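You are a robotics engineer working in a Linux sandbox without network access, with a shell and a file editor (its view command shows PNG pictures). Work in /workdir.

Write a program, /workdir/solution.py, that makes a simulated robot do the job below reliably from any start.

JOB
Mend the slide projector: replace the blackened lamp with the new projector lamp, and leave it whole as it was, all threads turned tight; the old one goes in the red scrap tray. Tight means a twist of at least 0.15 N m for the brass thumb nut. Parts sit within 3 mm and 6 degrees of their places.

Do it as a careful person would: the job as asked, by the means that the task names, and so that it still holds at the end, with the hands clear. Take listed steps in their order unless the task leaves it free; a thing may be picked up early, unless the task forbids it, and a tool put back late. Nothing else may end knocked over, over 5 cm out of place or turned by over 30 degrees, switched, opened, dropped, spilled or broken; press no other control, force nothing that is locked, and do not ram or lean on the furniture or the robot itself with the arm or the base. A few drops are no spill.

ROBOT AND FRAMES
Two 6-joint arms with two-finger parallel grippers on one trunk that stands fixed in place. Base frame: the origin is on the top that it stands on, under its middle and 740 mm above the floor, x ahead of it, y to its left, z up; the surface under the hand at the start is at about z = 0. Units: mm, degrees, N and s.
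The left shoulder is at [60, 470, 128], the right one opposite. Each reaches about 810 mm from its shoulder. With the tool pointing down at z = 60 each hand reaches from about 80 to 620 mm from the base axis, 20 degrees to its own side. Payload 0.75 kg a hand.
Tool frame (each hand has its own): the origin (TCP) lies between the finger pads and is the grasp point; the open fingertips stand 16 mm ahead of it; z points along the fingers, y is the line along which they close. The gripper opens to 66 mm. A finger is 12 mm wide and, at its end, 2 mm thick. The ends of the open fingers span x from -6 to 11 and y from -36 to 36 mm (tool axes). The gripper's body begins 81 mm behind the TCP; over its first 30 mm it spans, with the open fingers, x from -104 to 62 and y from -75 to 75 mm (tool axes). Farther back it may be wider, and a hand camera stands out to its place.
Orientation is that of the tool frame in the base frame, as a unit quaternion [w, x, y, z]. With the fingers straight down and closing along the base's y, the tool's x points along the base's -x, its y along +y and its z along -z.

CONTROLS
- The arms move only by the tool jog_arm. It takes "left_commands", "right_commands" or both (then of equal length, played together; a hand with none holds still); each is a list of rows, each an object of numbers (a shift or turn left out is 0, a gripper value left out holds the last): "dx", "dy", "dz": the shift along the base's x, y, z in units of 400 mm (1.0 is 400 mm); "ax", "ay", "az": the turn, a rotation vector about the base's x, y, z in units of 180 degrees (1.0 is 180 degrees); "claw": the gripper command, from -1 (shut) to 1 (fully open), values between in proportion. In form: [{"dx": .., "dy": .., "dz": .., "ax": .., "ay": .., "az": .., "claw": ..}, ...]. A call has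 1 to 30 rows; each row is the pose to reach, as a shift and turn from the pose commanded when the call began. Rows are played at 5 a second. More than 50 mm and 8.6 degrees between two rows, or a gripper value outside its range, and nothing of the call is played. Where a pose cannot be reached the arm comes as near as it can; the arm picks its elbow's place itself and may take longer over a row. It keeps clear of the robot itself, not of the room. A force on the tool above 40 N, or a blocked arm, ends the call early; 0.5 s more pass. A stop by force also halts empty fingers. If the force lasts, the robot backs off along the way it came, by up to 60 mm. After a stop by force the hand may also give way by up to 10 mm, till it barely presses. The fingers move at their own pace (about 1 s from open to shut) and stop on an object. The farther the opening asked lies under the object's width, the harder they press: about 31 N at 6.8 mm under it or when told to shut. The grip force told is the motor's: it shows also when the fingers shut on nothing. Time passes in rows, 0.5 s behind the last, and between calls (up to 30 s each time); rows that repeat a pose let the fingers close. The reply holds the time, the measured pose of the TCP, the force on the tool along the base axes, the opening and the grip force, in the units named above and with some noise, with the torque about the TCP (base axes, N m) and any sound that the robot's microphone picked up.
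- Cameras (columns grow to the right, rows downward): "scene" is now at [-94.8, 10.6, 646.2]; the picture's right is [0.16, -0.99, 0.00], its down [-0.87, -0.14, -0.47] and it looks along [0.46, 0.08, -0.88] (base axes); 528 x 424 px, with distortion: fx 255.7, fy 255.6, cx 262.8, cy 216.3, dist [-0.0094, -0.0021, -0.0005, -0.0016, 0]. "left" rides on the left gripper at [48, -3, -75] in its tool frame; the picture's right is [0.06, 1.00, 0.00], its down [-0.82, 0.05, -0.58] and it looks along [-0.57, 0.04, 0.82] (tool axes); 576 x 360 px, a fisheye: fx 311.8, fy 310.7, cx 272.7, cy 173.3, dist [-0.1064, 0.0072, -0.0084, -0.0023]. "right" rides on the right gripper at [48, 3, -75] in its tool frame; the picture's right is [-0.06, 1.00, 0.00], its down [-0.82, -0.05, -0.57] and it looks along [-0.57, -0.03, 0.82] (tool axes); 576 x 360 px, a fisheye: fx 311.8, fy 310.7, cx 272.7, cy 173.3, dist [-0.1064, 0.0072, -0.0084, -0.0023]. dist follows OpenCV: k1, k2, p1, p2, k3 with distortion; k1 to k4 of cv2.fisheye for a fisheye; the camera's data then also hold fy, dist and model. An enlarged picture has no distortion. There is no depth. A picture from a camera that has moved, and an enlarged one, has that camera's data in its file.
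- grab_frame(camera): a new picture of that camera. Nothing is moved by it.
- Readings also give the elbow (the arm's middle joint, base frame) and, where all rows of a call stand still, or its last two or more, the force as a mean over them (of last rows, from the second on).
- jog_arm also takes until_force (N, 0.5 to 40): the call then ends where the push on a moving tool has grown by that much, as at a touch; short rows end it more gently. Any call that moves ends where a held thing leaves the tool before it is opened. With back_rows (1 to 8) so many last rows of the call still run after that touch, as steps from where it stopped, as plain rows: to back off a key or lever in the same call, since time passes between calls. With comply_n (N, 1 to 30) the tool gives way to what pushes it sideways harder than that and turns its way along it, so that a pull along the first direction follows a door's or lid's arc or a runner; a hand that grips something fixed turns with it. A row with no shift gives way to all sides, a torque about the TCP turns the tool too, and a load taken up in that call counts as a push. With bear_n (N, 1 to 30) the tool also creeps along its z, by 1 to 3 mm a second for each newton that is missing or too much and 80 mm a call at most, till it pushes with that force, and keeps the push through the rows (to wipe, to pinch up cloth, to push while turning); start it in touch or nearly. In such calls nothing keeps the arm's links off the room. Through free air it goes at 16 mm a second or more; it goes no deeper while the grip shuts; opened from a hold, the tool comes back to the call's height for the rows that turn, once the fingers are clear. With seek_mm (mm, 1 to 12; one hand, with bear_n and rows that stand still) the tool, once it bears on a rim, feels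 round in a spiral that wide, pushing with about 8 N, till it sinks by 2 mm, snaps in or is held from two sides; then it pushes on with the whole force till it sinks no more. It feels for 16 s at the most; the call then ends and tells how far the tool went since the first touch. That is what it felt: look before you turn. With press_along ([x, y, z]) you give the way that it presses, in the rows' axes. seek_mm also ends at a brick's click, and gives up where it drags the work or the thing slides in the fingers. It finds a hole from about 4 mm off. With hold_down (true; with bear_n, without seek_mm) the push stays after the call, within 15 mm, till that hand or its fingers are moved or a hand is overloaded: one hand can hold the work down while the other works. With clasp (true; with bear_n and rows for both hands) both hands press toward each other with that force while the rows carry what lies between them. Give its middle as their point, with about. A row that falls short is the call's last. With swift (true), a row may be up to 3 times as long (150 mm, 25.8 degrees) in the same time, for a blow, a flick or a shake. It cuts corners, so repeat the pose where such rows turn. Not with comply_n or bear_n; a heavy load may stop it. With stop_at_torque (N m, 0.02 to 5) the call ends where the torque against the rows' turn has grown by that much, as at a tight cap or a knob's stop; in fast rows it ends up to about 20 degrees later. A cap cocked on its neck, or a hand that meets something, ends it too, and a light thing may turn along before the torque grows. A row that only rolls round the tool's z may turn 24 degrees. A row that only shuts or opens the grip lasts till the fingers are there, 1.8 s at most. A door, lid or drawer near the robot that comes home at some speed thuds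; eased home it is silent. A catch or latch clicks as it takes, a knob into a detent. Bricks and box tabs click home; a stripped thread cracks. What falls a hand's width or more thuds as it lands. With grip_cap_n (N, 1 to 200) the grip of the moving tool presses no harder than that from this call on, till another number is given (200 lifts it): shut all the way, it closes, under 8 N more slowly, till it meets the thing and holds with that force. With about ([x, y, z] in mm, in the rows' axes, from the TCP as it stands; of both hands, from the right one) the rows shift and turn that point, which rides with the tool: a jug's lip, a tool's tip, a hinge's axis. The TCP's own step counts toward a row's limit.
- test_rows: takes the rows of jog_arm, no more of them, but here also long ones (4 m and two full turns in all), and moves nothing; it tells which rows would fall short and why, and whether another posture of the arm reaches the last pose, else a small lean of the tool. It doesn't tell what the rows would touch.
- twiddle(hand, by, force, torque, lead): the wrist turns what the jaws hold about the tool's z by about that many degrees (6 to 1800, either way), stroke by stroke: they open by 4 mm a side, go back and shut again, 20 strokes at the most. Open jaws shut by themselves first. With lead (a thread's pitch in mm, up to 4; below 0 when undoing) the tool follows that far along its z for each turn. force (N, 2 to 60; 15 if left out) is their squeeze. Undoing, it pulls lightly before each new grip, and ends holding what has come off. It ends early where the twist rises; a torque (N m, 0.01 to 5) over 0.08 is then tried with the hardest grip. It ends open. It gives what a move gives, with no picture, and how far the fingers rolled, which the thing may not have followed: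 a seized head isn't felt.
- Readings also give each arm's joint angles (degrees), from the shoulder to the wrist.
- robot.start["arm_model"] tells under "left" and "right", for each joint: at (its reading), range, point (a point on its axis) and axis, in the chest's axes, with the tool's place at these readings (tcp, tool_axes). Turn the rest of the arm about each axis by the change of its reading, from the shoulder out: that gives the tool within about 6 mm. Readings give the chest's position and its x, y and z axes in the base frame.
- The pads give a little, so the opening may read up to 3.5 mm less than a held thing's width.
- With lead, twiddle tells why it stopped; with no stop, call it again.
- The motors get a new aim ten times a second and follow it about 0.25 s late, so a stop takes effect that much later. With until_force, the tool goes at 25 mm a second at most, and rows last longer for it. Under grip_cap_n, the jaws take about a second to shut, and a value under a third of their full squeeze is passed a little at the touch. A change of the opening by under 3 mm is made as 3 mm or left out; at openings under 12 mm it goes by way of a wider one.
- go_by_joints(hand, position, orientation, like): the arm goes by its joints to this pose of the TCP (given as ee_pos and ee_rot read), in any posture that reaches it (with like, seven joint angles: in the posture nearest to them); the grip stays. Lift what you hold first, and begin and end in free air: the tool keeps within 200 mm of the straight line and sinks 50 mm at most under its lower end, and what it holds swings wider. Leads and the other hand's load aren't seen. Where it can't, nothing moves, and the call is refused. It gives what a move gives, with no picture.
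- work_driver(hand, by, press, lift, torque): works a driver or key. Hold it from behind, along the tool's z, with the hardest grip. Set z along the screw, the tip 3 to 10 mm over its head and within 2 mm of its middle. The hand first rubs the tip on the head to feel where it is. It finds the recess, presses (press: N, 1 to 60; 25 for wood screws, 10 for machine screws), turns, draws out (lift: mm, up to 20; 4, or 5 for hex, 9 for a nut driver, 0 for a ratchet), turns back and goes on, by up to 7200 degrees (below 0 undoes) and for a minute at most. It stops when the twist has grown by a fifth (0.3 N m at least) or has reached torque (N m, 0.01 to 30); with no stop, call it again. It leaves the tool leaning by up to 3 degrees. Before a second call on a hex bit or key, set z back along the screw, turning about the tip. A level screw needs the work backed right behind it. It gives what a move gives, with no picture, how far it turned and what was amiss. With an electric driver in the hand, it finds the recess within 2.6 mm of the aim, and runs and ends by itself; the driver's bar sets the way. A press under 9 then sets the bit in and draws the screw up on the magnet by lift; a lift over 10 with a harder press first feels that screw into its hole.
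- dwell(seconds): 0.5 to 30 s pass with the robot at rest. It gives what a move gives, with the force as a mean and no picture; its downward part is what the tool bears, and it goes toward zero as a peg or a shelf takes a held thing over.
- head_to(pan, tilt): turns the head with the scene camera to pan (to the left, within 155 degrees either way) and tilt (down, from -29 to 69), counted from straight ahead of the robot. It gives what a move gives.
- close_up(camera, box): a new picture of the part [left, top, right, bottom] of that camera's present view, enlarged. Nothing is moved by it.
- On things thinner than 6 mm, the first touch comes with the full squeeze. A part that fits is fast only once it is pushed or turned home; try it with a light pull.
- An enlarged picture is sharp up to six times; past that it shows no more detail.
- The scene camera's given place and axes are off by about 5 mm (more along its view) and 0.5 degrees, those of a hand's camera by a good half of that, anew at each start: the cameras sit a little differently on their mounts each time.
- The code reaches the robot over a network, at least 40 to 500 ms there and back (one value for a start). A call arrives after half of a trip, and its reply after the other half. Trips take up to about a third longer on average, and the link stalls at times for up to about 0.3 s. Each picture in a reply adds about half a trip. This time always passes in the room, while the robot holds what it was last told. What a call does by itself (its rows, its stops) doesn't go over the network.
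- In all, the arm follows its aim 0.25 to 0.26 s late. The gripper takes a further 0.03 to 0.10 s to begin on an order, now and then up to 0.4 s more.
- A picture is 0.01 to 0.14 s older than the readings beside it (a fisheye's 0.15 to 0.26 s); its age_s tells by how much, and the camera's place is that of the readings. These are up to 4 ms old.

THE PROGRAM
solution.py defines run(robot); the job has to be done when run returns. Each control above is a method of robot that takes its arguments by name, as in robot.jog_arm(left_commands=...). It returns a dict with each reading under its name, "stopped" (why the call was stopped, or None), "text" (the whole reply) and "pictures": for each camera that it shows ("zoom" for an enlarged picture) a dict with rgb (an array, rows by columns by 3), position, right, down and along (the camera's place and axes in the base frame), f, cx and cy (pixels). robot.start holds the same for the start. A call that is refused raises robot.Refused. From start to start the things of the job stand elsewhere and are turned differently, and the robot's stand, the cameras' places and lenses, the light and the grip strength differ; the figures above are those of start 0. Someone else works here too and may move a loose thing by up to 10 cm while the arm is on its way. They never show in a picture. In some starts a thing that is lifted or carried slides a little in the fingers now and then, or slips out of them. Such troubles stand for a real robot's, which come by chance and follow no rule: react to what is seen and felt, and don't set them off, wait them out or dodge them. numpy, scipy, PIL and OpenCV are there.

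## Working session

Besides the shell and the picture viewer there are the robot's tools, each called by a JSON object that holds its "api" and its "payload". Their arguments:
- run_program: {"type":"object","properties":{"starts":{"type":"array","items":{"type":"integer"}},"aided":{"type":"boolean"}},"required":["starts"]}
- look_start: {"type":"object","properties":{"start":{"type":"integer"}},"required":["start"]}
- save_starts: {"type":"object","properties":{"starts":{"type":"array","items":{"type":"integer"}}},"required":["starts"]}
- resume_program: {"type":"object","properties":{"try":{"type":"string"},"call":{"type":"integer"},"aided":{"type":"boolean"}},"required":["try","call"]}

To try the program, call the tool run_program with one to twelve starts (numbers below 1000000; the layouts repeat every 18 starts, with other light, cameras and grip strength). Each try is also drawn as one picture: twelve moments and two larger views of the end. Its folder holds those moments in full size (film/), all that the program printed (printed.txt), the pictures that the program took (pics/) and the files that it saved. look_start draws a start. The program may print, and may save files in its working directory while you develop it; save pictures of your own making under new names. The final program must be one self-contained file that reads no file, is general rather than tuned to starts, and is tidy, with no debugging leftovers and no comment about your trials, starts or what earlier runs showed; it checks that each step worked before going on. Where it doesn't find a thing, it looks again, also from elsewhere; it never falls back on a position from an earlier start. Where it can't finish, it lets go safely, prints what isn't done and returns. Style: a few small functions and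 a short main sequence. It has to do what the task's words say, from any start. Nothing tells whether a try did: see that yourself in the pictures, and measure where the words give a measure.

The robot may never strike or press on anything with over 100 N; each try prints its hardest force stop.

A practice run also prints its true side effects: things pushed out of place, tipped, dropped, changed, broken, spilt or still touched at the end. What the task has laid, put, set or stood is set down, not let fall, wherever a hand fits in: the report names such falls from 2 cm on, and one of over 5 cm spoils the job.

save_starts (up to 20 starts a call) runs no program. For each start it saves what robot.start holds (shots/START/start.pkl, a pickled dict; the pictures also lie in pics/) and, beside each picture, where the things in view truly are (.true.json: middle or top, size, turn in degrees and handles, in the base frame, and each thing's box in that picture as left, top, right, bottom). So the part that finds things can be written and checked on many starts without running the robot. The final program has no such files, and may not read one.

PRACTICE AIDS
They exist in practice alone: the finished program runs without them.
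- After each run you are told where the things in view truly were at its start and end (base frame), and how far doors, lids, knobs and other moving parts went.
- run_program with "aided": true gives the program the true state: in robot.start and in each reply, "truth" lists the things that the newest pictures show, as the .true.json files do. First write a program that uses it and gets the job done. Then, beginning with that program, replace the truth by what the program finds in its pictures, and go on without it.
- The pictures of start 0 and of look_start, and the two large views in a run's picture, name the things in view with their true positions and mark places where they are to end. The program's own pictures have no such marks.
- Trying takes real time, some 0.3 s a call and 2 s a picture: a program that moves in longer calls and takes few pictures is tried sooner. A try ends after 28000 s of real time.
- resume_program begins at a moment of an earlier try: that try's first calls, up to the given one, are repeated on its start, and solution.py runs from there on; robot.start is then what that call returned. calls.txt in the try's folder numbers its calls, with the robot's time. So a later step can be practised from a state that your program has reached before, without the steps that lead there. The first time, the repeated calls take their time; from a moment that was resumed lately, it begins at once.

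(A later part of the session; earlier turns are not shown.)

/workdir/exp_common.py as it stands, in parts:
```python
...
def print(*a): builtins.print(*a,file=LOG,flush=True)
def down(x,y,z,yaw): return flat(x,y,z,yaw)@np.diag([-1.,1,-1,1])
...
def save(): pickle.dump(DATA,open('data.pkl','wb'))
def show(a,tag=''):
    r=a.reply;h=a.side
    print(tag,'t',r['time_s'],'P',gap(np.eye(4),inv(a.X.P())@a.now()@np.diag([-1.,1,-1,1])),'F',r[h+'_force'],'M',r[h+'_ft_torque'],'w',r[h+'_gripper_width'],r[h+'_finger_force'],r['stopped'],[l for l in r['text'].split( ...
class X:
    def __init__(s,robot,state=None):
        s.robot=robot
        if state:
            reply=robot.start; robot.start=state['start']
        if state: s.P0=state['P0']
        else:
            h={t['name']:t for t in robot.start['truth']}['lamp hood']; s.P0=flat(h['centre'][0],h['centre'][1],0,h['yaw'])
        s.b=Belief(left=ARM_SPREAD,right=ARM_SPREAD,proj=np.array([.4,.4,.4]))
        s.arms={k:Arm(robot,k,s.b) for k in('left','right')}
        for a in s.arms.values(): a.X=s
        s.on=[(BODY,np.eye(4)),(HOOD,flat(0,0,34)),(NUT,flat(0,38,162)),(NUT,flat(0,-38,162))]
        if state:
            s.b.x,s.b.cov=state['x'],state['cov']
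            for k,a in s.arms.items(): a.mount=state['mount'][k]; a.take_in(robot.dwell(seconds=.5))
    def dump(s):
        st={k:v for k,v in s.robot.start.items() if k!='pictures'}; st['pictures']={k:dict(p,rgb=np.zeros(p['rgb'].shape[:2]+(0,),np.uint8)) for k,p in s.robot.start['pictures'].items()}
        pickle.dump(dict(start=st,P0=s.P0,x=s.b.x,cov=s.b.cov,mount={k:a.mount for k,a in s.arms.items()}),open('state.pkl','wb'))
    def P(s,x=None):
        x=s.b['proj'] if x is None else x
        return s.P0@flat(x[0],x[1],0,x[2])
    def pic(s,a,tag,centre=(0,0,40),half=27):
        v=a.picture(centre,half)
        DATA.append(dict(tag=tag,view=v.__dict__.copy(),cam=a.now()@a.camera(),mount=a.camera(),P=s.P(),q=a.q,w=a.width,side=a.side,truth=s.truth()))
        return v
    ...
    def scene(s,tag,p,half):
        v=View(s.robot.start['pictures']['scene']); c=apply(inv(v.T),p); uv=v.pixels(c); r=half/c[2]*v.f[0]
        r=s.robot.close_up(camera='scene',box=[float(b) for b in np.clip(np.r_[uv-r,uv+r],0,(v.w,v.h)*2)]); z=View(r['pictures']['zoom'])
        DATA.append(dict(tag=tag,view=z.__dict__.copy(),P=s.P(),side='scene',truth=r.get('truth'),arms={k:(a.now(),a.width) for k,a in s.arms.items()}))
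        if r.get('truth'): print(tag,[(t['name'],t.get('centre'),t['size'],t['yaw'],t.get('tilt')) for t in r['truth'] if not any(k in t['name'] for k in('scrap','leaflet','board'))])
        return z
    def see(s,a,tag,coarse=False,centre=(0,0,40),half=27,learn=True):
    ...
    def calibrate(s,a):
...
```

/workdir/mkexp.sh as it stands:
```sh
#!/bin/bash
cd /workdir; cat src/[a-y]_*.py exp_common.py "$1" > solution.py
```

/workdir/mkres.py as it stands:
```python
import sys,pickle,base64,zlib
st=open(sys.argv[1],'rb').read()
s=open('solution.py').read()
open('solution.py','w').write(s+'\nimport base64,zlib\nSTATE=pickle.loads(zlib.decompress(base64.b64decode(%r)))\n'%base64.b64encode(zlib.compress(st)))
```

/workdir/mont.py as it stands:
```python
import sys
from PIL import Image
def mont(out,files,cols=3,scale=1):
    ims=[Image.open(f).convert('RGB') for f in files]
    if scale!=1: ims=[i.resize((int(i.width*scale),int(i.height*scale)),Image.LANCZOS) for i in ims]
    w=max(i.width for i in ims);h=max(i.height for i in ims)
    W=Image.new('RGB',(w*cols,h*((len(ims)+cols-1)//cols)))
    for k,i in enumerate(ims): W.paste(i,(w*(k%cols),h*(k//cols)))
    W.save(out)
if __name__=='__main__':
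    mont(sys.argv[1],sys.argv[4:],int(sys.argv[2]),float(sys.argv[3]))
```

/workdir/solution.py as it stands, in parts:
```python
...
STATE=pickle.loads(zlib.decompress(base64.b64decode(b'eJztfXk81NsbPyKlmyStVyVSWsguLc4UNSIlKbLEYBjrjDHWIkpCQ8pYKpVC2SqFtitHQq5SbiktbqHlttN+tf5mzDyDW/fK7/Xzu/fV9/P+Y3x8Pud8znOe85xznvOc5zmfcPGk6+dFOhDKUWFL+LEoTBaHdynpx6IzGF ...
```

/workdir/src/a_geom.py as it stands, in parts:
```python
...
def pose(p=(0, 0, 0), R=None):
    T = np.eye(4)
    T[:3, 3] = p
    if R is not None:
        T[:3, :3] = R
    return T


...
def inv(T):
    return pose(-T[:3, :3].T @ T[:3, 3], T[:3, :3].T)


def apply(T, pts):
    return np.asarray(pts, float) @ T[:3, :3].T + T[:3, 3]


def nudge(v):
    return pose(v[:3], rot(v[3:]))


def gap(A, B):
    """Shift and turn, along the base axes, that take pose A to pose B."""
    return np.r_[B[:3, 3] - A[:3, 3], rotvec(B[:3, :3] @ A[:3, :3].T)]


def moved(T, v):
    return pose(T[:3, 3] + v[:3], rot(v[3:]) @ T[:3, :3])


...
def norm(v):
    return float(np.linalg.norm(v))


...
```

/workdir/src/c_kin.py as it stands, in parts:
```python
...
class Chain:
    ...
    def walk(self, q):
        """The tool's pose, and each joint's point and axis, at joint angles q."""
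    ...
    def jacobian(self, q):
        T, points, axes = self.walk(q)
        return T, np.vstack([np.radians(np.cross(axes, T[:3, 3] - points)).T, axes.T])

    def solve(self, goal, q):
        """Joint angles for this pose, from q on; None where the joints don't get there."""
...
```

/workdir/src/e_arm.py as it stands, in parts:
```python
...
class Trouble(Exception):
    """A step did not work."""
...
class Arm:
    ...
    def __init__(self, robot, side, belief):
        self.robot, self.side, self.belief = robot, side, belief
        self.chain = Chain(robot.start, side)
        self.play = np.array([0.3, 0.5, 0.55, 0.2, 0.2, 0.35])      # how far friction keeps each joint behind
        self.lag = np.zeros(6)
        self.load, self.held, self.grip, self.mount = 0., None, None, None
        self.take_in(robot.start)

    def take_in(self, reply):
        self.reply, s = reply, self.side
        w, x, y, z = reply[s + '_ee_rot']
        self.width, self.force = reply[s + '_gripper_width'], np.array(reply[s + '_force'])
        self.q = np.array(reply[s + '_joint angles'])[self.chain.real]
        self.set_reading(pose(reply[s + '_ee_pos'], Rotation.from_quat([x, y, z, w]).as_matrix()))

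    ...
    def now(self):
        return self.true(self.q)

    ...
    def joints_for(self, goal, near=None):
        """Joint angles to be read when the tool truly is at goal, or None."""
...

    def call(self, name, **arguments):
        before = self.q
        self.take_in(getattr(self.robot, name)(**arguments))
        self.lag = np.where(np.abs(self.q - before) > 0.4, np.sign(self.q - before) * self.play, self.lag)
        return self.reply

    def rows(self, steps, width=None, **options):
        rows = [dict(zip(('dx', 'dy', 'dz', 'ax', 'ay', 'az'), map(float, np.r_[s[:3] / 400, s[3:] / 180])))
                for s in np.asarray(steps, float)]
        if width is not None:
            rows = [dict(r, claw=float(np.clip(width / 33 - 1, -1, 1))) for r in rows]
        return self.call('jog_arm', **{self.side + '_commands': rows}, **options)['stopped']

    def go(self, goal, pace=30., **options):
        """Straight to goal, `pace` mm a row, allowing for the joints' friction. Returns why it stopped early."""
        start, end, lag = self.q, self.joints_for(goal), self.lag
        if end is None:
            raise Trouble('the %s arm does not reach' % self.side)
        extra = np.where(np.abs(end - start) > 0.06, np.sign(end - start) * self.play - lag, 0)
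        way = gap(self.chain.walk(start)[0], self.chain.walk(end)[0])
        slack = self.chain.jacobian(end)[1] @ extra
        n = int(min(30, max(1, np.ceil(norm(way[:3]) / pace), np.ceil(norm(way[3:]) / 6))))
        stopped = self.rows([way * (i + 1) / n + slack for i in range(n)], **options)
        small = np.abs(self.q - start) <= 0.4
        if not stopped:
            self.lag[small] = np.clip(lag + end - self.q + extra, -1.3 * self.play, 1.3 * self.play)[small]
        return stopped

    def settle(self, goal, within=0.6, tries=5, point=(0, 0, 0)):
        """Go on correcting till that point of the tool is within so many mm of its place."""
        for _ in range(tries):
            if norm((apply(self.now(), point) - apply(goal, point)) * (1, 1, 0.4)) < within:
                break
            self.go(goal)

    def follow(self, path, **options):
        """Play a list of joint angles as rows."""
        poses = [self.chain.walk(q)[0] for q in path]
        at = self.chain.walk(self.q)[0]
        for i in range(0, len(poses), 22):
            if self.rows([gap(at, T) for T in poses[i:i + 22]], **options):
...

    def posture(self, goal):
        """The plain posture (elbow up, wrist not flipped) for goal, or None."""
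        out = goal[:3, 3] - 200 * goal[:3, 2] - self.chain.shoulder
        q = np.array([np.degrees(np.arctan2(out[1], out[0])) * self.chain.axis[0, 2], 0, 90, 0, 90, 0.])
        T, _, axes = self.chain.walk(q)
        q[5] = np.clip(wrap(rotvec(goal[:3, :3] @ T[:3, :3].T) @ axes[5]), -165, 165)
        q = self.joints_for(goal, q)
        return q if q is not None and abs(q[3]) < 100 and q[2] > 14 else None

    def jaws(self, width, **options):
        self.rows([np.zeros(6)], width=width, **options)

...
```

```bash
cd /workdir; R=$(ls -d runs/* | tail -1); echo $R; cat $R/log.txt | sed "s/('slide.*lamp hood'//; s/('new proj[^)]*)//" | cut -c1-190 | awk 'NR<22 || /pull|^s /';  python3 mont.py pics/a.png 3 1 $(ls $R/pics/*.png | tail -3)
```

```text
runs/007_start0
[ 69.48  -3.97 102.02  -4.95  82.94 -17.82]
sign -1.0
back t 43.0 P [   3.13   35.59  191.16   -3.06   -1.77 -142.05] F [-2.8, 5.1, -2.5] M [-0.06, -0.03, 0.05] w 33.0 0.0 None []
[  69.17   -2.37  100.13   -3.73   85.5  -160.33]
 set t 46.1 P [  -0.4    38.47  191.14   -0.12    0.15 -142.59] F [-2.0, 4.9, -2.9] M [-0.06, 0.01, 0.07] w 33.0 0.2 None []
 shut t 47.8 P [   0.46   38.2   191.16   -0.74    0.37 -143.02] F [-1.4, 4.7, 0.5] M [-0.16, -0.07, -0.01] w 22.8 18.1 None []
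 turn t 50.2 P [  0.33  37.9  191.23   0.27   3.5   15.96] F [-1.4, 7.0, -0.2] M [-0.12, 0.07, -0.06] w 22.8 18.1 None []
 turn t 52.6 P [  1.51  37.99 191.53   9.45   0.31 175.95] F [-0.2, 4.6, -0.4] M [-0.07, 0.12, -0.08] w 22.8 18.5 None []
 pull t 54.0 P [  1.64  37.9  191.61  10.73   0.84 176.31] F [-0.5, 3.5, -12.2] M [-0.05, -0.25, -0.02] w 22.8 17.9 None []
s [, [146.0, 164.0, 107.0], [94.0, 106.0, 145.0], -87.0, 0), , ('brass thumb nut', [108.0, 163.0, 178.0], [24.0, 24.0, 32.0], -87.0, 0), ('brass thumb nut', [184.0, 166.0, 179.0], [24.0, 24.
 open t 57.0 P [  3.56  37.76 191.73   9.75   1.06 176.4 ] F [-0.3, -0.8, 0.1] M [0.04, 0.0, 0.01] w 32.7 0.0 None []
back t 60.9 P [   5.21   38.44  190.84   -8.17    3.27 -142.65] F [2.0, -5.9, 1.1] M [0.05, -0.05, 0.04] w 32.7 0.1 None []
[  71.01    0.7    96.78   -7.44   89.72 -158.94]
 set t 63.2 P [  -0.33   38.57  191.33    0.36    0.22 -141.21] F [-2.0, 5.4, -1.5] M [0.04, 0.04, -0.02] w 32.7 0.1 None []
 shut t 64.6 P [   0.51   38.41  191.65    0.22    0.53 -141.1 ] F [-0.9, 3.7, 1.2] M [-0.03, -0.05, -0.06] w 22.8 18.0 None []
 turn t 67.0 P [  0.06  37.9  191.8    0.64   2.86  18.12] F [-1.6, 7.2, 0.3] M [-0.09, 0.15, -0.08] w 22.8 17.7 None []
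 turn t 69.5 P [  1.67  37.77 191.26   8.62  -0.15 177.57] F [-1.1, 3.5, -0.3] M [-0.04, 0.13, -0.06] w 22.8 18.1 None []
 pull t 70.9 P [  1.8   37.88 191.23   9.81   0.26 178.03] F [-1.0, 2.4, -12.0] M [-0.15, -0.24, -0.07] w 22.8 17.5 None []
 open t 73.3 P [  4.21  37.92 190.94   8.61   0.26 178.38] F [0.9, -2.5, 1.0] M [0.06, 0.0, -0.06] w 32.7 0.0 None []
back t 77.2 P [   5.12   39.45  191.19   -7.62    3.56 -142.25] F [1.3, -4.7, 1.1] M [0.0, 0.0, 0.05] w 32.7 0.1 None []
[  70.97    0.47   96.96   -7.66   89.36 -158.54]
 pull t 87.4 P [  1.78  38.15 193.04   1.63   1.89 179.07] F [1.2, 3.4, -16.2] M [-0.08, -0.21, -0.09] w 22.8 18.2 None []
 pull t 103.8 P [  2.7   38.12 193.86   1.88   2.15 179.04] F [-0.2, 3.0, -16.6] M [-0.08, -0.06, -0.08] w 22.8 17.7 None []
s [, [146.0, 164.0, 107.0], [94.0, 106.0, 145.0], -87.0, 0), , ('brass thumb nut', [108.0, 163.0, 178.0], [24.0, 24.0, 32.0], -87.0, 0), ('brass thumb nut', [184.0, 166.0, 181.0], [24.0, 24.
 pull t 120.8 P [  0.27  38.31 195.07   2.43   2.52 178.74] F [-0.4, 4.8, -13.9] M [-0.07, -0.11, -0.09] w 22.8 17.9 None []
 pull t 137.1 P [  0.45  38.3  195.67   1.94   2.26 178.6 ] F [-0.6, 4.2, -14.8] M [-0.09, -0.15, -0.04] w 22.8 18.2 None []
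 pull t 153.3 P [  0.71  38.32 197.38   1.72   2.79 179.22] F [-2.9, 4.9, -13.7] M [-0.12, -0.04, -0.08] w 22.8 17.7 None []
s [, [146.0, 164.0, 107.0], [94.0, 106.0, 145.0], -87.0, 0), , ('brass thumb nut', [108.0, 162.0, 178.0], [24.0, 24.0, 32.0], -87.0, 0), ('brass thumb nut', [184.0, 166.0, 184.0], [24.0, 24.
 pull t 169.3 P [  1.49  38.59 199.87   1.15   2.49 178.23] F [0.1, 1.2, -4.1] M [-0.06, 0.0, -0.02] w 22.8 17.8 None []
s [, [146.0, 164.0, 107.0], [94.0, 106.0, 145.0], -87.0, 0), , ('brass thumb nut', [108.0, 162.0, 178.0], [24.0, 24.0, 32.0], -87.0, 0), ('brass thumb nut', [184.0, 166.0, 187.0], [24.0, 24.
```

```bash
cd /workdir
python3 - <<'E'
s=open('/workdir/src/e_arm.py').read()
a=s.index("    def call(self"); b=s.index("    def posture(self")
new='''    def call(self, name, **arguments):
        self.take_in(getattr(self.robot, name)(**arguments))
        return self.reply

    def aimed(self):
        """The joint angles of the commanded pose."""
        at, J = self.chain.jacobian(self.q)
        q = self.q + np.linalg.solve(J.T @ J + 0.1 * np.eye(6), J.T @ gap(at, self.aim))
        return q

    def rows(self, steps, widths=None, **options):
        """Play shifts and turns of the commanded pose. Returns why the call stopped early, or None."""
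        steps = np.asarray(steps, float)
        rows = [dict(zip(('dx', 'dy', 'dz', 'ax', 'ay', 'az'), map(float, np.r_[s[:3] / 400, s[3:] / 180]))) for s in steps]
        for i, width in (widths or {}).items():
            rows[i]['claw'] = float(np.clip(width / 33 - 1, -1, 1))
        stopped = self.call('jog_arm', **{self.side + '_commands': rows}, **options)['stopped']
        self.aim = self.chain.walk(self.q + self.sag)[0] if stopped else moved(self.aim, steps[-1])
        return stopped

    def go(self, goal, pace=30., **options):
        """Straight to goal, `pace` mm a row, allowing for the joints' friction. Returns why it stopped early."""
        start, end = self.q, self.joints_for(goal)
        if end is None:
            raise Trouble('the %s arm does not reach' % self.side)
        moves, sign = np.abs(end - start) > 0.06, np.sign(end - start)
        lead = np.where(moves, self.sag + sign * self.play, self.aimed() - start)
        first, last = self.chain.walk(start + lead)[0], self.chain.walk(end + lead)[0]
        way = gap(first, last)
        n = int(min(30, max(1, np.ceil(norm(way[:3]) / pace), np.ceil(norm(way[3:]) / 6))))
        stopped = self.rows([gap(self.aim, moved(first, way * (i + 1) / n)) for i in range(n)], **options)
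        self.slid = np.where(np.abs(self.q - start) > 0.25, sign, 0)
        return stopped

    def adapt(self):
        """After a move through free air: learn how far the joints that slid trail their aim."""
        miss = np.where(self.slid != 0, self.aimed() - self.q - self.sag - self.slid * self.play, 0)
        self.sag += 0.3 * miss
        self.play = np.clip(self.play + 0.15 * miss * self.slid, 0.08, 1.0)

    def settle(self, goal, within=0.6, tries=5, point=(0, 0, 0)):
        """Go on correcting till that point of the tool is within so many mm of its place."""
        for _ in range(tries):
            if norm((apply(self.now(), point) - apply(goal, point)) * (1, 1, 0.4)) < within:
                break
            self.go(goal)
            self.adapt()

    def swing(self, end):
        """To these joint angles, all joints moving evenly."""
        self.slid = np.where(np.abs(end - self.q) > 1, np.sign(end - self.q), 0)
        end = end + self.sag + self.slid * self.play
        aim = self.chain.walk(end)[0]
        x, y, z, w = Rotation.from_matrix(aim[:3, :3]).as_quat()
        stopped = self.call('go_by_joints', hand=self.side, position=aim[:3, 3].tolist(), orientation=[w, x, y, z],
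                            like=np.insert(end, 2, 0).tolist())['stopped']
        if stopped:
            raise Trouble('the %s arm met something on its way' % self.side)
        self.aim = aim
        self.adapt()

    def roll(self, by, rise=0.):
        """Rows that turn the wrist about the tool's z and draw back along it."""
        n, z = int(np.ceil(abs(by) / 23)), self.aim[:3, 2]
        return [np.r_[-z * rise, z * by] * (i + 1) / n for i in range(n)]

'''
s=s[:a]+new+s[b:]
s=s.replace("self.rows([np.zeros(6)], width=width, **options)","self.rows([np.zeros(6)], {0: width}, **options)")
s=s.replace("self.lag = np.zeros(6)\n","self.sag, self.slid = np.zeros(6), np.zeros(6)\n")
s=s.replace("        self.take_in(robot.start)\n","        self.take_in(robot.start)\n        self.aim = self.read\n")
open('/workdir/src/e_arm.py','w').write(s)
s=open('/workdir/exp_common.py').read()
s=s.replace("""    print(tag,'t',r['time_s'],'P',gap(np.eye(4),inv(a.X.P())@a.now()@np.diag([-1.,1,-1,1])),'F'""","""    T=inv(a.X.P())@a.now()
    print(tag,'t',r['time_s'],'P',T[:3,3].round(1),'lean',np.degrees(T[:2,2]).round(1),'j6',round(a.q[5]),'F'""")
s=s.replace("for k,a in s.arms.items(): a.mount=state['mount'][k]; a.take_in(robot.dwell(seconds=.5))","""for k,a in s.arms.items():
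                a.__dict__.update(state['arms'][k]); a.take_in(robot.dwell(seconds=.5))""")
s=s.replace("    def dump(s):","    def dump(s,name='state'):").replace("mount={k:a.mount for k,a in s.arms.items()}),open('state.pkl','wb'))","arms={k:{n:getattr(a,n) for n in('mount','aim','sag','play','load')} for k,a in s.arms.items()}),open(name+'.pkl','wb')); print('DUMP',name,s.arms['left'].reply['time_s'],s.arms['right'].reply['time_s'])")
s=s.replace("[(t['name'],t.get('centre'),t['size'],t['yaw'],t.get('tilt')) for t in r['truth'] if not any(k in t['name'] for k in('scrap','leaflet','board'))])","[(t['name'][-9:],t.get('centre'),t['size'],t['yaw'],t.get('tilt')) for t in r['truth'] if not any(k in t['name'] for k in('scrap','leaflet','board','slide'))])")
s+='''
def undo(x,a,y,verbose=False):
    def at(z,j6):
        T=x.P()@down(0,y,z,0); q=a.posture(T)
        return T@nudge([0,0,0,0,0,-(j6-q[5])])
    a.jaws(33)
    a.swing(a.posture(at(225,-160))); x.see(a,'above')
    a.settle(at(225,-160),1); a.go(at(191,-160),pace=10); z=191
    for k in range(12):
        a.settle(at(z,-160),1.,3)
        if verbose: show(a,'set')
        a.rows([np.zeros(6)]+a.roll(-320,.9),{0:0},grip_cap_n=20)
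        if verbose: show(a,' turn')
        if k>=5:
            T=a.now(); aim=a.aim; a.go(moved(T,np.array([0,0,4.,0,0,0]))); show(a,' pull')
            if a.now()[2,3]-T[2,3]>2: break
            a.rows([gap(a.aim,aim)])
        a.rows([np.zeros(6)]+a.roll(320),{0:33}); z+=.9
        if verbose: show(a,' back'); print(a.aimed()-a.q,a.sag,a.play)
    a.go(moved(a.now(),np.array([0,0,40.,0,0,0])),pace=8); show(a,'lifted')
def put(x,a,T,up=270):
    q=a.posture(moved(T,np.array([0,0,up-T[2,3],0,0,0]))); a.swing(q)
    a.go(moved(T,np.array([0,0,12.,0,0,0]))); a.settle(moved(T,np.array([0,0,10.,0,0,0])),1.5,2); show(a,'low')
    for d in (4,0,-3):
        a.go(moved(T,np.array([0,0,d,0,0,0])),pace=2); show(a,'down')
'''
open('/workdir/exp_common.py','w').write(s)
E
cat > e5.py <<'E'
def run(robot):
    x=X(robot); a=x.arms['left']
    try:
        x.calibrate(a); x.dump('s0')
        for y,spot in ((38,(330,130)),(-38,(330,70))):
            undo(x,a,y,y>0); x.pic(a,'nut',(0,0,15),14); x.dump(f'nut{y}')
            x.scene('s',apply(x.P(),(0,0,190)),80)
            put(x,a,down(*spot,28,-50))
            a.jaws(40); show(a,'open'); x.pic(a,'stood')
            a.go(down(*spot,260,-50)); x.on.pop(2)
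        x.dump('nutsoff')
        x.scene('s',apply(x.P(),(0,0,170)),60)
        x.scene('s',(330,100,20),60)
        a.swing(a.posture(x.P()@down(0,0,225,0))); x.see(a,'hood')
        a.go(x.P()@down(0,0,200,0)); a.settle(x.P()@down(0,0,200,0))
        a.go(x.P()@down(0,0,181,0),pace=6); a.settle(x.P()@down(0,0,181,0)); x.see(a,'hood'); show(a,'at')
        a.jaws(0,grip_cap_n=200); show(a,'grip'); x.dump('hoodgrip')
        for z in (190,210,250,290,335):
            a.go(x.P()@down(0,0,z,0),pace=8); show(a,'lift')
        x.pic(a,'hoodup',(0,0,60),45); x.scene('s',apply(x.P(),(0,0,170)),140); x.dump('hoodup')
    finally: save()
E
./mkexp.sh e5.py
```

```text
(no output)
```

{"api": "run_program", "payload": {"starts": [0], "aided": true}}

```text
start 0: the program ran to its end; ended at 226 s after 116 calls; force stops 0; side effects: pj hood is still touched; picture: runs/008_start0/film.png
truly, at the start (base frame, mm): slide projector middle [149.0, 99.0, 87.0], turned -87.0 degrees; lamp hood middle [146.0, 164.0, 107.0], turned -87.0 degrees; new projector lamp middle [234.0, -230.0, 24.0], turned -48.0 degrees; brass thumb nut middle [108.0, 163.0, 178.0], turned -87.0 degrees; brass thumb nut middle [184.0, 166.0, 178.0], turned -87.0 degrees; scrap top [260.0, 330.0, 4.0], turned -104.0 degrees; projector leaflet middle [563.0, 394.0, 133.0], turned -96.0 degrees; red scrap tray middle [260.0, 330.0, 15.0], turned -104.0 degrees; spare lamp parts board middle [268.0, -240.0, 11.0], turned -69.0 degrees
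truly, at the end (base frame, mm): slide projector middle [149.0, 99.0, 87.0], turned -87.0 degrees; lamp chimney middle [146.0, 164.0, 84.0], turned -87.0 degrees; copper heat baffle middle [146.0, 165.0, 147.0], turned -87.0 degrees; lamp hood middle [146.0, 167.0, 257.0], turned -87.0 degrees; new projector lamp middle [234.0, -230.0, 24.0], turned -48.0 degrees; brass thumb nut middle [328.0, 71.0, 16.0], turned -139.0 degrees; brass thumb nut middle [331.0, 128.0, 16.0], turned -152.0 degrees; scrap top [260.0, 330.0, 4.0], turned -104.0 degrees; red scrap tray middle [260.0, 330.0, 15.0], turned -104.0 degrees; spare lamp parts board middle [268.0, -240.0, 11.0], turned -69.0 degrees
```

```bash
cd /workdir; R=$(ls -d runs/* | tail -1); echo $R; cat $R/log.txt | cut -c1-260 | awk '(NR>8 && NR<22) || NR>38';  python3 mont.py pics/a.png 4 0.8 $(ls $R/pics/*.png | tail -12)
```

```text
runs/008_start0
above seen [-0.29  0.1  -0.06  0.14 -0.05 -0.04] 0.8
set t 25.2 P [  0.6  38.5 189.7] lean [-0.1 -0.1] j6 -160 F [2.9, -3.9, 1.7] M [0.08, 0.0, -0.02] w 33.0 0.1 None []
 turn t 29.6 P [  0.2  38.2 188.8] lean [-0.2 -0.2] j6 159 F [2.4, -1.2, -4.1] M [-0.12, -0.03, -0.11] w 22.8 17.6 None []
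 back t 33.6 P [ -0.4  36.7 189. ] lean [-0.3 -0.2] j6 -159 F [1.0, -1.9, -0.6] M [-0.02, 0.02, 0.01] w 33.0 0.1 None []
[ 0.2  -1.03 -0.44  0.08  0.1  -0.59] [-0.01 -0.51 -0.5   0.07 -0.02 -0.15] [0.27 0.37 0.43 0.16 0.08 0.35]
set t 34.7 P [ -0.5  38.1 190.4] lean [-0.2 -0.1] j6 -160 F [-1.5, 1.2, -2.4] M [-0.05, 0.02, 0.06] w 33.0 0.1 None []
 turn t 39.2 P [ -0.   38.2 191.6] lean [-0.1 -0.2] j6 159 F [-1.6, -0.3, -0.7] M [-0.04, -0.03, -0.07] w 22.8 18.3 None []
 back t 43.2 P [  0.5  39.8 193.4] lean [0.1 0.2] j6 -160 F [-0.1, -2.0, 0.6] M [0.02, 0.05, 0.0] w 32.7 0.1 None []
[-0.03 -1.01 -0.68 -0.03  0.06 -0.73] [-0.01 -0.51 -0.5   0.07 -0.02 -0.07] [0.27 0.37 0.43 0.16 0.08 0.31]
set t 44.2 P [ -0.4  37.1 192.7] lean [-0.2 -0.3] j6 -160 F [1.3, -0.5, 1.0] M [-0.04, -0.04, 0.03] w 32.7 0.1 None []
 turn t 48.8 P [ -1.2  38.4 193. ] lean [-0.2  0.1] j6 159 F [0.8, -1.3, 3.9] M [-0.03, -0.14, -0.11] w 22.8 18.3 None []
 back t 53.0 P [ -0.9  36.3 192.7] lean [-0.1 -0.2] j6 -160 F [0.3, -1.3, 0.4] M [-0.06, 0.0, 0.05] w 32.7 0.0 None []
[ 0.14 -0.76 -0.38  0.08  0.1  -0.51] [-0.01 -0.51 -0.5  -0.01 -0.03  0.01] [0.27 0.37 0.43 0.13 0.09 0.27]
DUMP nut38 95.4 0.0
s [('lamp hood', [146.0, 164.0, 107.0], [94.0, 106.0, 145.0], -87.0, 0), ('ctor lamp', [234.0, -230.0, 24.0], [32.0, 32.0, 87.0], -48.0, 90), ('thumb nut', [108.0, 163.0, 178.0], [24.0, 24.0, 32.0], -87.0, 0), ('thumb nut', [184.0, 167.0, 225.0], [24.0, 24.0, 
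low t 104.0 P [ 43.2 182.3  37.8] lean [-0.2 -0.1] j6 3 F [1.9, -1.2, 0.3] M [-0.04, 0.01, -0.02] w 22.8 17.7 None []
down t 105.5 P [ 44.  183.4  31.3] lean [-0.3  0.1] j6 3 F [0.6, -1.5, 1.8] M [0.07, 0.05, 0.03] w 22.8 18.0 None []
down t 106.7 P [ 44.8 182.5  28.6] lean [0.2 0.1] j6 3 F [0.7, -0.8, 2.1] M [0.02, 0.05, 0.02] w 22.8 18.8 None []
down t 107.9 P [ 44.6 182.6  27.1] lean [0.2 0.2] j6 3 F [1.8, 0.5, 6.8] M [0.12, 0.06, 0.01] w 22.8 17.9 None []
open t 109.2 P [ 44.8 182.1  24.6] lean [0.2 0. ] j6 3 F [0.3, -0.3, 2.6] M [0.05, 0.0, -0.07] w 39.9 0.1 None []
above seen [ 0.33 -0.49 -0.13 -0.06 -0.05 -0.04] 0.83
 pull t 167.1 P [ -0.1 -38.  198.2] lean [0.2 0.2] j6 159 F [0.9, -1.3, -15.6] M [-0.14, 0.0, -0.08] w 22.8 17.8 None []
 pull t 178.6 P [ -0.8 -37.7 199. ] lean [-0.1 -0.2] j6 159 F [-0.7, 0.6, -4.1] M [-0.09, -0.02, -0.05] w 22.8 18.6 None []
lifted t 180.5 P [ -2.6 -37.9 235.8] lean [-0.5 -0.2] j6 159 F [-0.3, 0.5, -4.0] M [-0.05, -0.01, 0.01] w 22.8 18.0 None []
DUMP nut-38 180.5 0.0
s [('at baffle', [146.0, 164.0, 147.0], [82.0, 94.0, 17.0], -87.0, 0), ('lamp hood', [146.0, 164.0, 107.0], [94.0, 106.0, 145.0], -87.0, 0), ('ctor lamp', [234.0, -230.0, 24.0], [32.0, 32.0, 87.0], -48.0, 90), ('thumb nut', [108.0, 165.0, 224.0], [24.0, 24.0, 
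low t 189.0 P [101.8 178.8  36.2] lean [-0.4 -0.1] j6 8 F [-0.8, 2.1, 0.7] M [-0.04, -0.06, 0.07] w 22.8 17.7 None []
down t 190.4 P [103.  179.3  32.2] lean [-0.1 -0.1] j6 8 F [0.8, 0.0, 1.3] M [0.04, -0.01, -0.01] w 22.8 18.7 None []
down t 192.0 P [103.  178.6  27.5] lean [0.2 0.1] j6 7 F [0.8, -0.5, 1.0] M [-0.05, -0.06, 0.03] w 22.8 17.8 None []
down t 193.2 P [102.  177.7  26.4] lean [-0.3 -0.2] j6 7 F [-4.0, 6.2, 1.1] M [-0.08, 0.0, 0.08] w 22.8 18.2 None []
open t 194.5 P [103.1 178.1  26.1] lean [-0.1  0. ] j6 7 F [-3.0, 3.9, 1.2] M [0.12, 0.0, 0.07] w 39.9 0.2 None []
DUMP nutsoff 197.6 0.0
s [('at baffle', [146.0, 164.0, 147.0], [82.0, 94.0, 17.0], -87.0, 0), ('lamp hood', [146.0, 164.0, 107.0], [94.0, 106.0, 145.0], -87.0, 0), ('ctor lamp', [234.0, -230.0, 24.0], [32.0, 32.0, 87.0], -48.0, 90), ('thumb nut', [328.0, 71.0, 16.0], [24.0, 24.0, 32
s [('lamp hood', [146.0, 164.0, 107.0], [94.0, 106.0, 145.0], -87.0, 0), ('ctor lamp', [234.0, -230.0, 24.0], [32.0, 32.0, 87.0], -48.0, 90), ('thumb nut', [328.0, 71.0, 16.0], [24.0, 24.0, 32.0], -139.0, 0), ('thumb nut', [331.0, 128.0, 16.0], [24.0, 24.0, 32
hood seen [ 0.   -0.2  -0.02 -0.1   0.03 -0.05] 0.93
hood seen [-0.35 -0.56 -0.08 -0.17  0.05  0.07] 0.88
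at t 214.7 P [ -0.3   0.  182.3] lean [0.1 0.1] j6 -12 F [0.2, 4.0, -1.3] M [0.05, -0.01, -0.06] w 39.9 0.1 None []
grip t 216.8 P [ -0.6  -0.1 182.1] lean [0.1 0.2] j6 -11 F [0.0, 2.4, -0.5] M [0.08, 0.02, -0.07] w 23.7 30.5 None []
DUMP hoodgrip 216.8 0.0
lift t 217.8 P [ -1.8  -0.7 187.1] lean [-0.4 -0.1] j6 -12 F [-1.7, 3.3, -6.4] M [-0.04, -0.04, -0.02] w 23.7 31.0 None []
lift t 219.2 P [ -1.3  -0.2 204. ] lean [-0.9 -0.2] j6 -11 F [0.0, 0.2, -6.8] M [0.01, 0.01, -0.06] w 23.7 30.8 None []
lift t 221.3 P [ -1.4  -0.5 244.1] lean [-1.1 -0.3] j6 -12 F [-0.9, 0.0, -7.3] M [-0.02, -0.08, 0.05] w 23.7 31.2 None []
lift t 223.3 P [ -1.7  -0.2 287.4] lean [-0.6 -0.1] j6 -11 F [-2.1, 4.9, -8.7] M [-0.01, -0.05, -0.01] w 23.7 31.5 None []
lift t 225.3 P [ -1.4   0.  332.5] lean [-0.3 -0.1] j6 -11 F [-2.2, 5.8, -9.3] M [-0.01, -0.05, -0.02] w 23.7 31.1 None []
s [('p chimney', [146.0, 164.0, 84.0], [44.0, 46.0, 100.0], -87.0, 0), ('at baffle', [146.0, 165.0, 147.0], [82.0, 94.0, 17.0], -87.0, 0), ('lamp hood', [145.0, 167.0, 257.0], [94.0, 106.0, 145.0], -87.0, 1), ('ctor lamp', [234.0, -230.0, 24.0], [32.0, 32.0, 8
DUMP hoodup 225.3 0.0
```

View /workdir/pics/a.png

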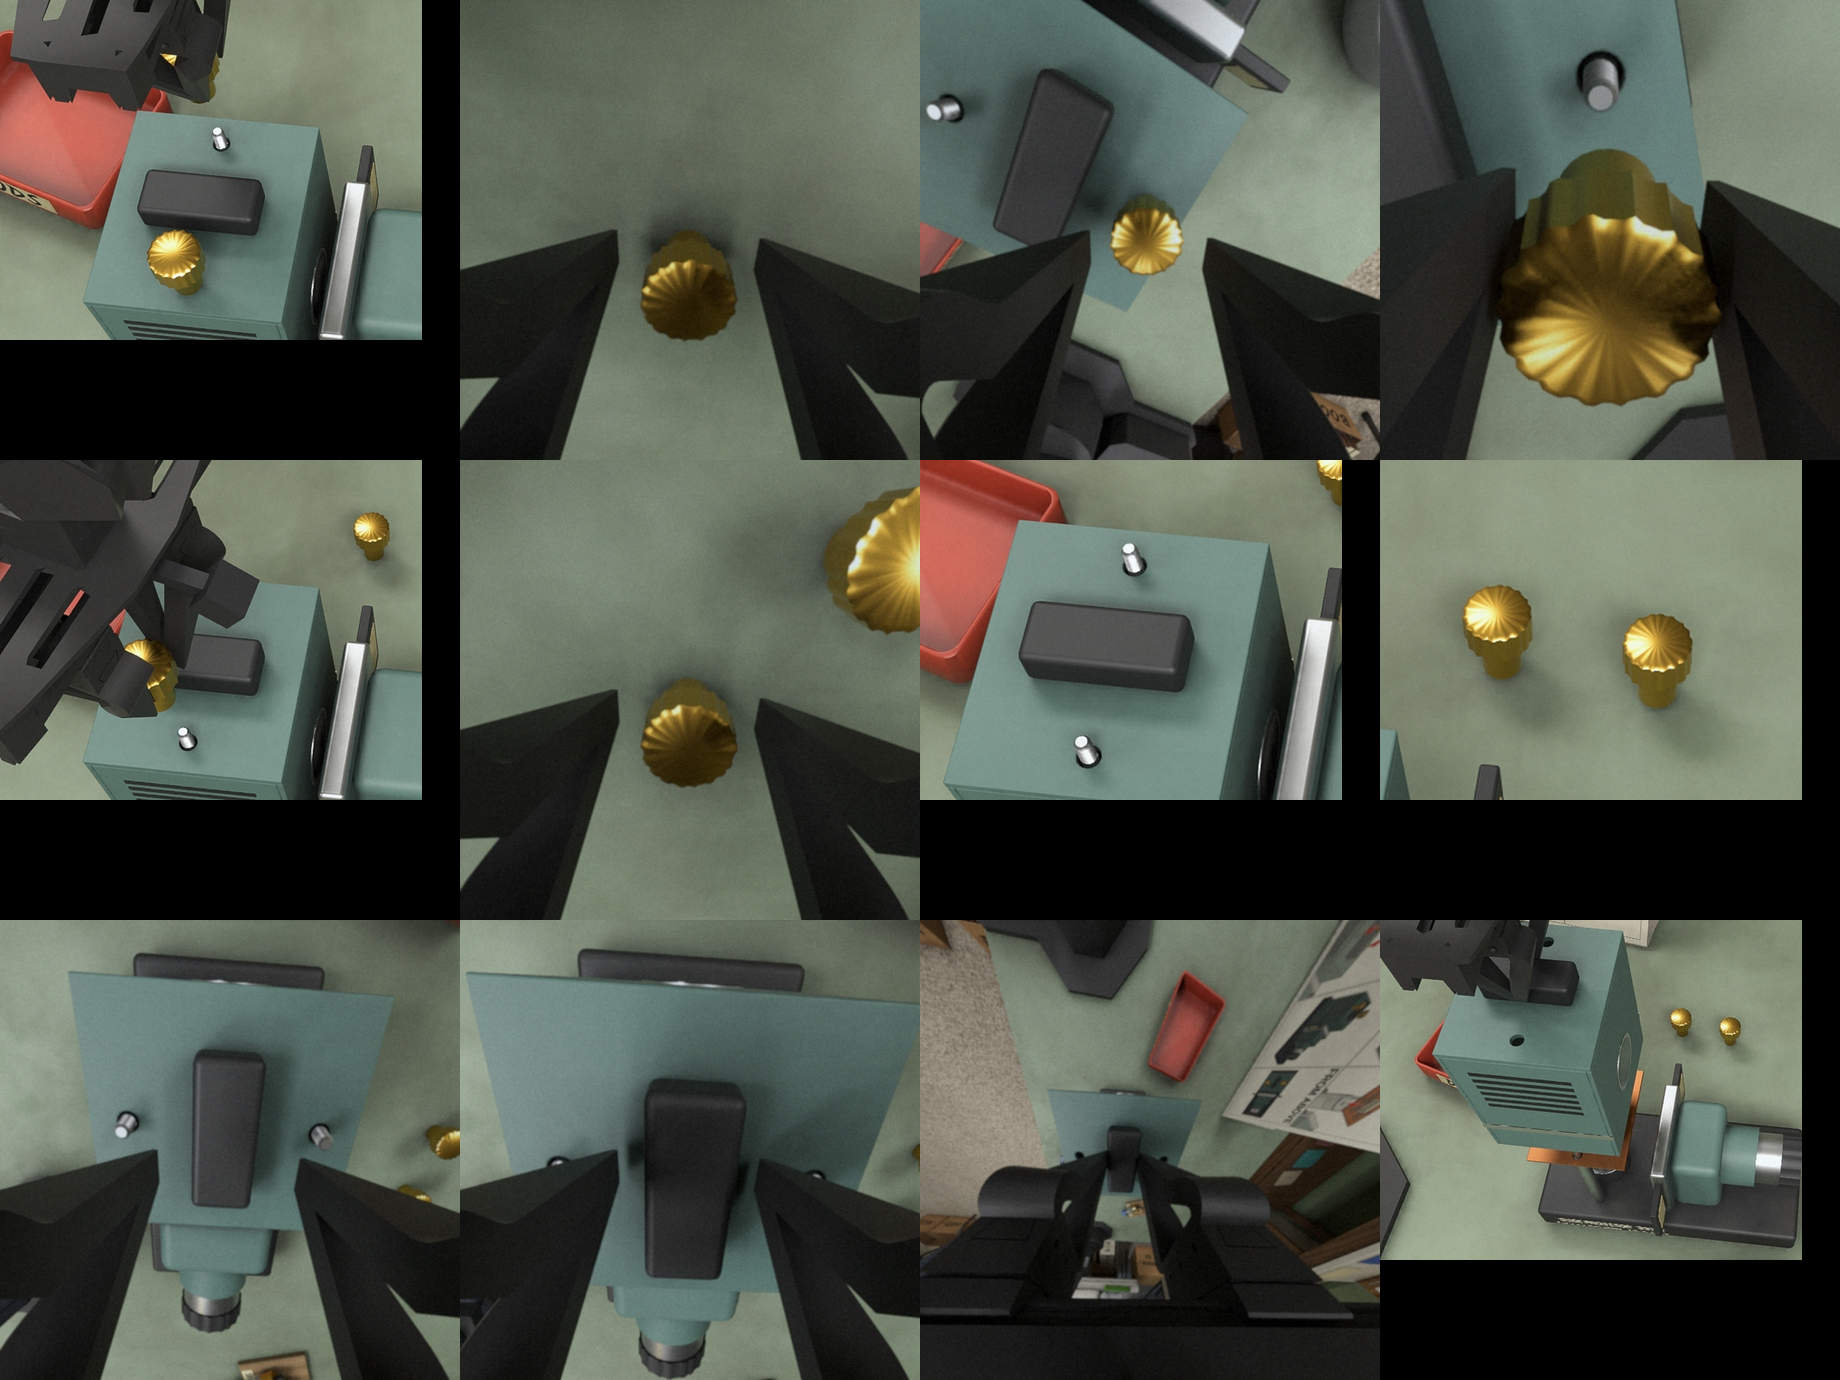

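```bash
cd /workdir
cat >> exp_common.py <<'E'
def tour(x,a,tag,z,views=((0,0,0),(70,0,0),(140,0,0),(40,35,0),(-40,35,0),(-70,0,0),(-140,0,0),(0,0,0)),at=None,back=50):
    P=x.P() if at is None else at; base=np.degrees(np.arctan2(*(P[:2,3]-a.chain.shoulder[:2])[::-1]))
    for i,(dyaw,tilt,dz) in enumerate(views):
        T=down(*P[:2,3],z,base+dyaw)@nudge([0,0,0,0,-tilt,0])@pose((15,0,-back-dz))
        q=a.posture(T)
        if q is None: continue
        a.swing(q)
        if at is None: x.see(a,f'{tag}{i}',centre=(-5,0,50),learn=False)
        else: x.pic(a,f'{tag}{i}',centre=(-5,0,50))
E
cat > e6.py <<'E'
def run(robot):
    x=X(robot,STATE); a=x.arms['left']; x.on=x.on[:1]
    try:
        put(x,a,down(385,215,148,-87),330); a.jaws(45); a.go(down(385,215,260,-87))
        tour(x,a,'baf',160)
        x.scene('baf',apply(x.P(),(0,0,100)),100)
        a.jaws(30)
        a.swing(a.posture(x.P()@down(0,0,215,90))); x.see(a,'b90')
        a.settle(x.P()@down(0,0,190,90))
        x.dump('baf')
    finally: save()
E
./mkexp.sh e6.py; python3 mkres.py runs/008_start0/hoodup.pkl
```

```text
(no output)
```

{"api": "resume_program", "payload": {"try": "008_start0", "call": 116, "aided": true}}

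```text
start 0: the program ran to its end; ended at 273 s after 36 calls; force stops 0; side effects: none; picture: runs/009_start0/film.png
truly, at the start (base frame, mm): slide projector middle [149.0, 99.0, 87.0], turned -87.0 degrees; lamp hood middle [146.0, 164.0, 107.0], turned -87.0 degrees; new projector lamp middle [234.0, -230.0, 24.0], turned -48.0 degrees; brass thumb nut middle [108.0, 163.0, 178.0], turned -87.0 degrees; brass thumb nut middle [184.0, 166.0, 178.0], turned -87.0 degrees; scrap top [260.0, 330.0, 4.0], turned -104.0 degrees; projector leaflet middle [563.0, 394.0, 133.0], turned -96.0 degrees; red scrap tray middle [260.0, 330.0, 15.0], turned -104.0 degrees; spare lamp parts board middle [268.0, -240.0, 11.0], turned -69.0 degrees
truly, at the end (base frame, mm): slide projector middle [149.0, 99.0, 87.0], turned -87.0 degrees; lamp chimney middle [146.0, 164.0, 84.0], turned -87.0 degrees; copper heat baffle middle [146.0, 165.0, 147.0], turned -87.0 degrees; lamp hood middle [385.0, 213.0, 73.0], turned -87.0 degrees; new projector lamp middle [234.0, -230.0, 24.0], turned -48.0 degrees; brass thumb nut middle [328.0, 71.0, 16.0], turned -139.0 degrees; brass thumb nut middle [331.0, 128.0, 16.0], turned -152.0 degrees; scrap top [260.0, 330.0, 4.0], turned -104.0 degrees; red scrap tray middle [260.0, 330.0, 15.0], turned -104.0 degrees; spare lamp parts board middle [268.0, -240.0, 11.0], turned -69.0 degrees
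```

```bash
cd /workdir; R=$(ls -d runs/* | tail -1); echo $R; cat $R/log.txt | cut -c1-200; tail -1 $R/calls.txt;  python3 mont.py pics/a.png 3 0.9 $(ls $R/pics/*.png | tail -10 | sed -n '1p;2p;4p;5p;9p;10p')
```

```text
runs/009_start0
low t 234.8 P [-39.2 238.9 156.5] lean [-0.3 -0.4] j6 -47 F [-5.9, 5.1, -6.8] M [0.03, -0.11, -0.11] w 23.7 31.1 None []
down t 236.2 P [-38.  240.8 152.5] lean [-0.1 -0.1] j6 -47 F [0.6, -0.6, 0.1] M [0.02, 0.04, -0.07] w 23.7 30.8 None []
down t 237.7 P [-37.6 241.2 150.7] lean [0.1 0.1] j6 -47 F [-0.5, -0.8, 5.0] M [-0.05, -0.08, 0.05] w 23.7 31.0 None []
down t 239.1 P [-37.4 241.4 150.4] lean [0.2 0.2] j6 -47 F [0.9, -3.2, 10.3] M [0.23, -0.02, 0.08] w 23.7 31.2 None []
baf0 seen [-0.03  0.37  0.07  0.04 -0.04  0.02] 0.76
baf1 seen [-1.9  -8.69 10.89 -0.28 -0.73 -0.57] 0.65
baf2 seen [-1.23 -1.64 -0.01 -0.75 -0.2   0.21] 0.66
baf3 seen [ 1.79 -0.26  0.18 -0.08 -0.2  -0.05] 0.49
baf4 seen [ 0.23  0.08 -0.29 -0.04 -0.17  0.09] 0.67
baf5 seen [ 0.59  0.54  1.1   0.2  -0.09 -0.01] 0.85
baf6 seen [-1.    0.47  1.67  0.46  0.34  0.23] 0.64
baf7 seen [ 0.4   0.76  0.08  0.1  -0.09  0.  ] 0.76
baf [('p chimney', [146.0, 164.0, 84.0], [44.0, 46.0, 100.0], -87.0, 0), ('at baffle', [146.0, 165.0, 147.0], [82.0, 94.0, 17.0], -87.0, 0), ('lamp hood', [385.0, 213.0, 73.0], [94.0, 106.0, 145.0], -
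b90 seen [ 0.57  0.09  1.68  0.19 -0.22 -0.14] 0.74
DUMP baf 273.0 229.0
152 273.0 s jog_arm
```

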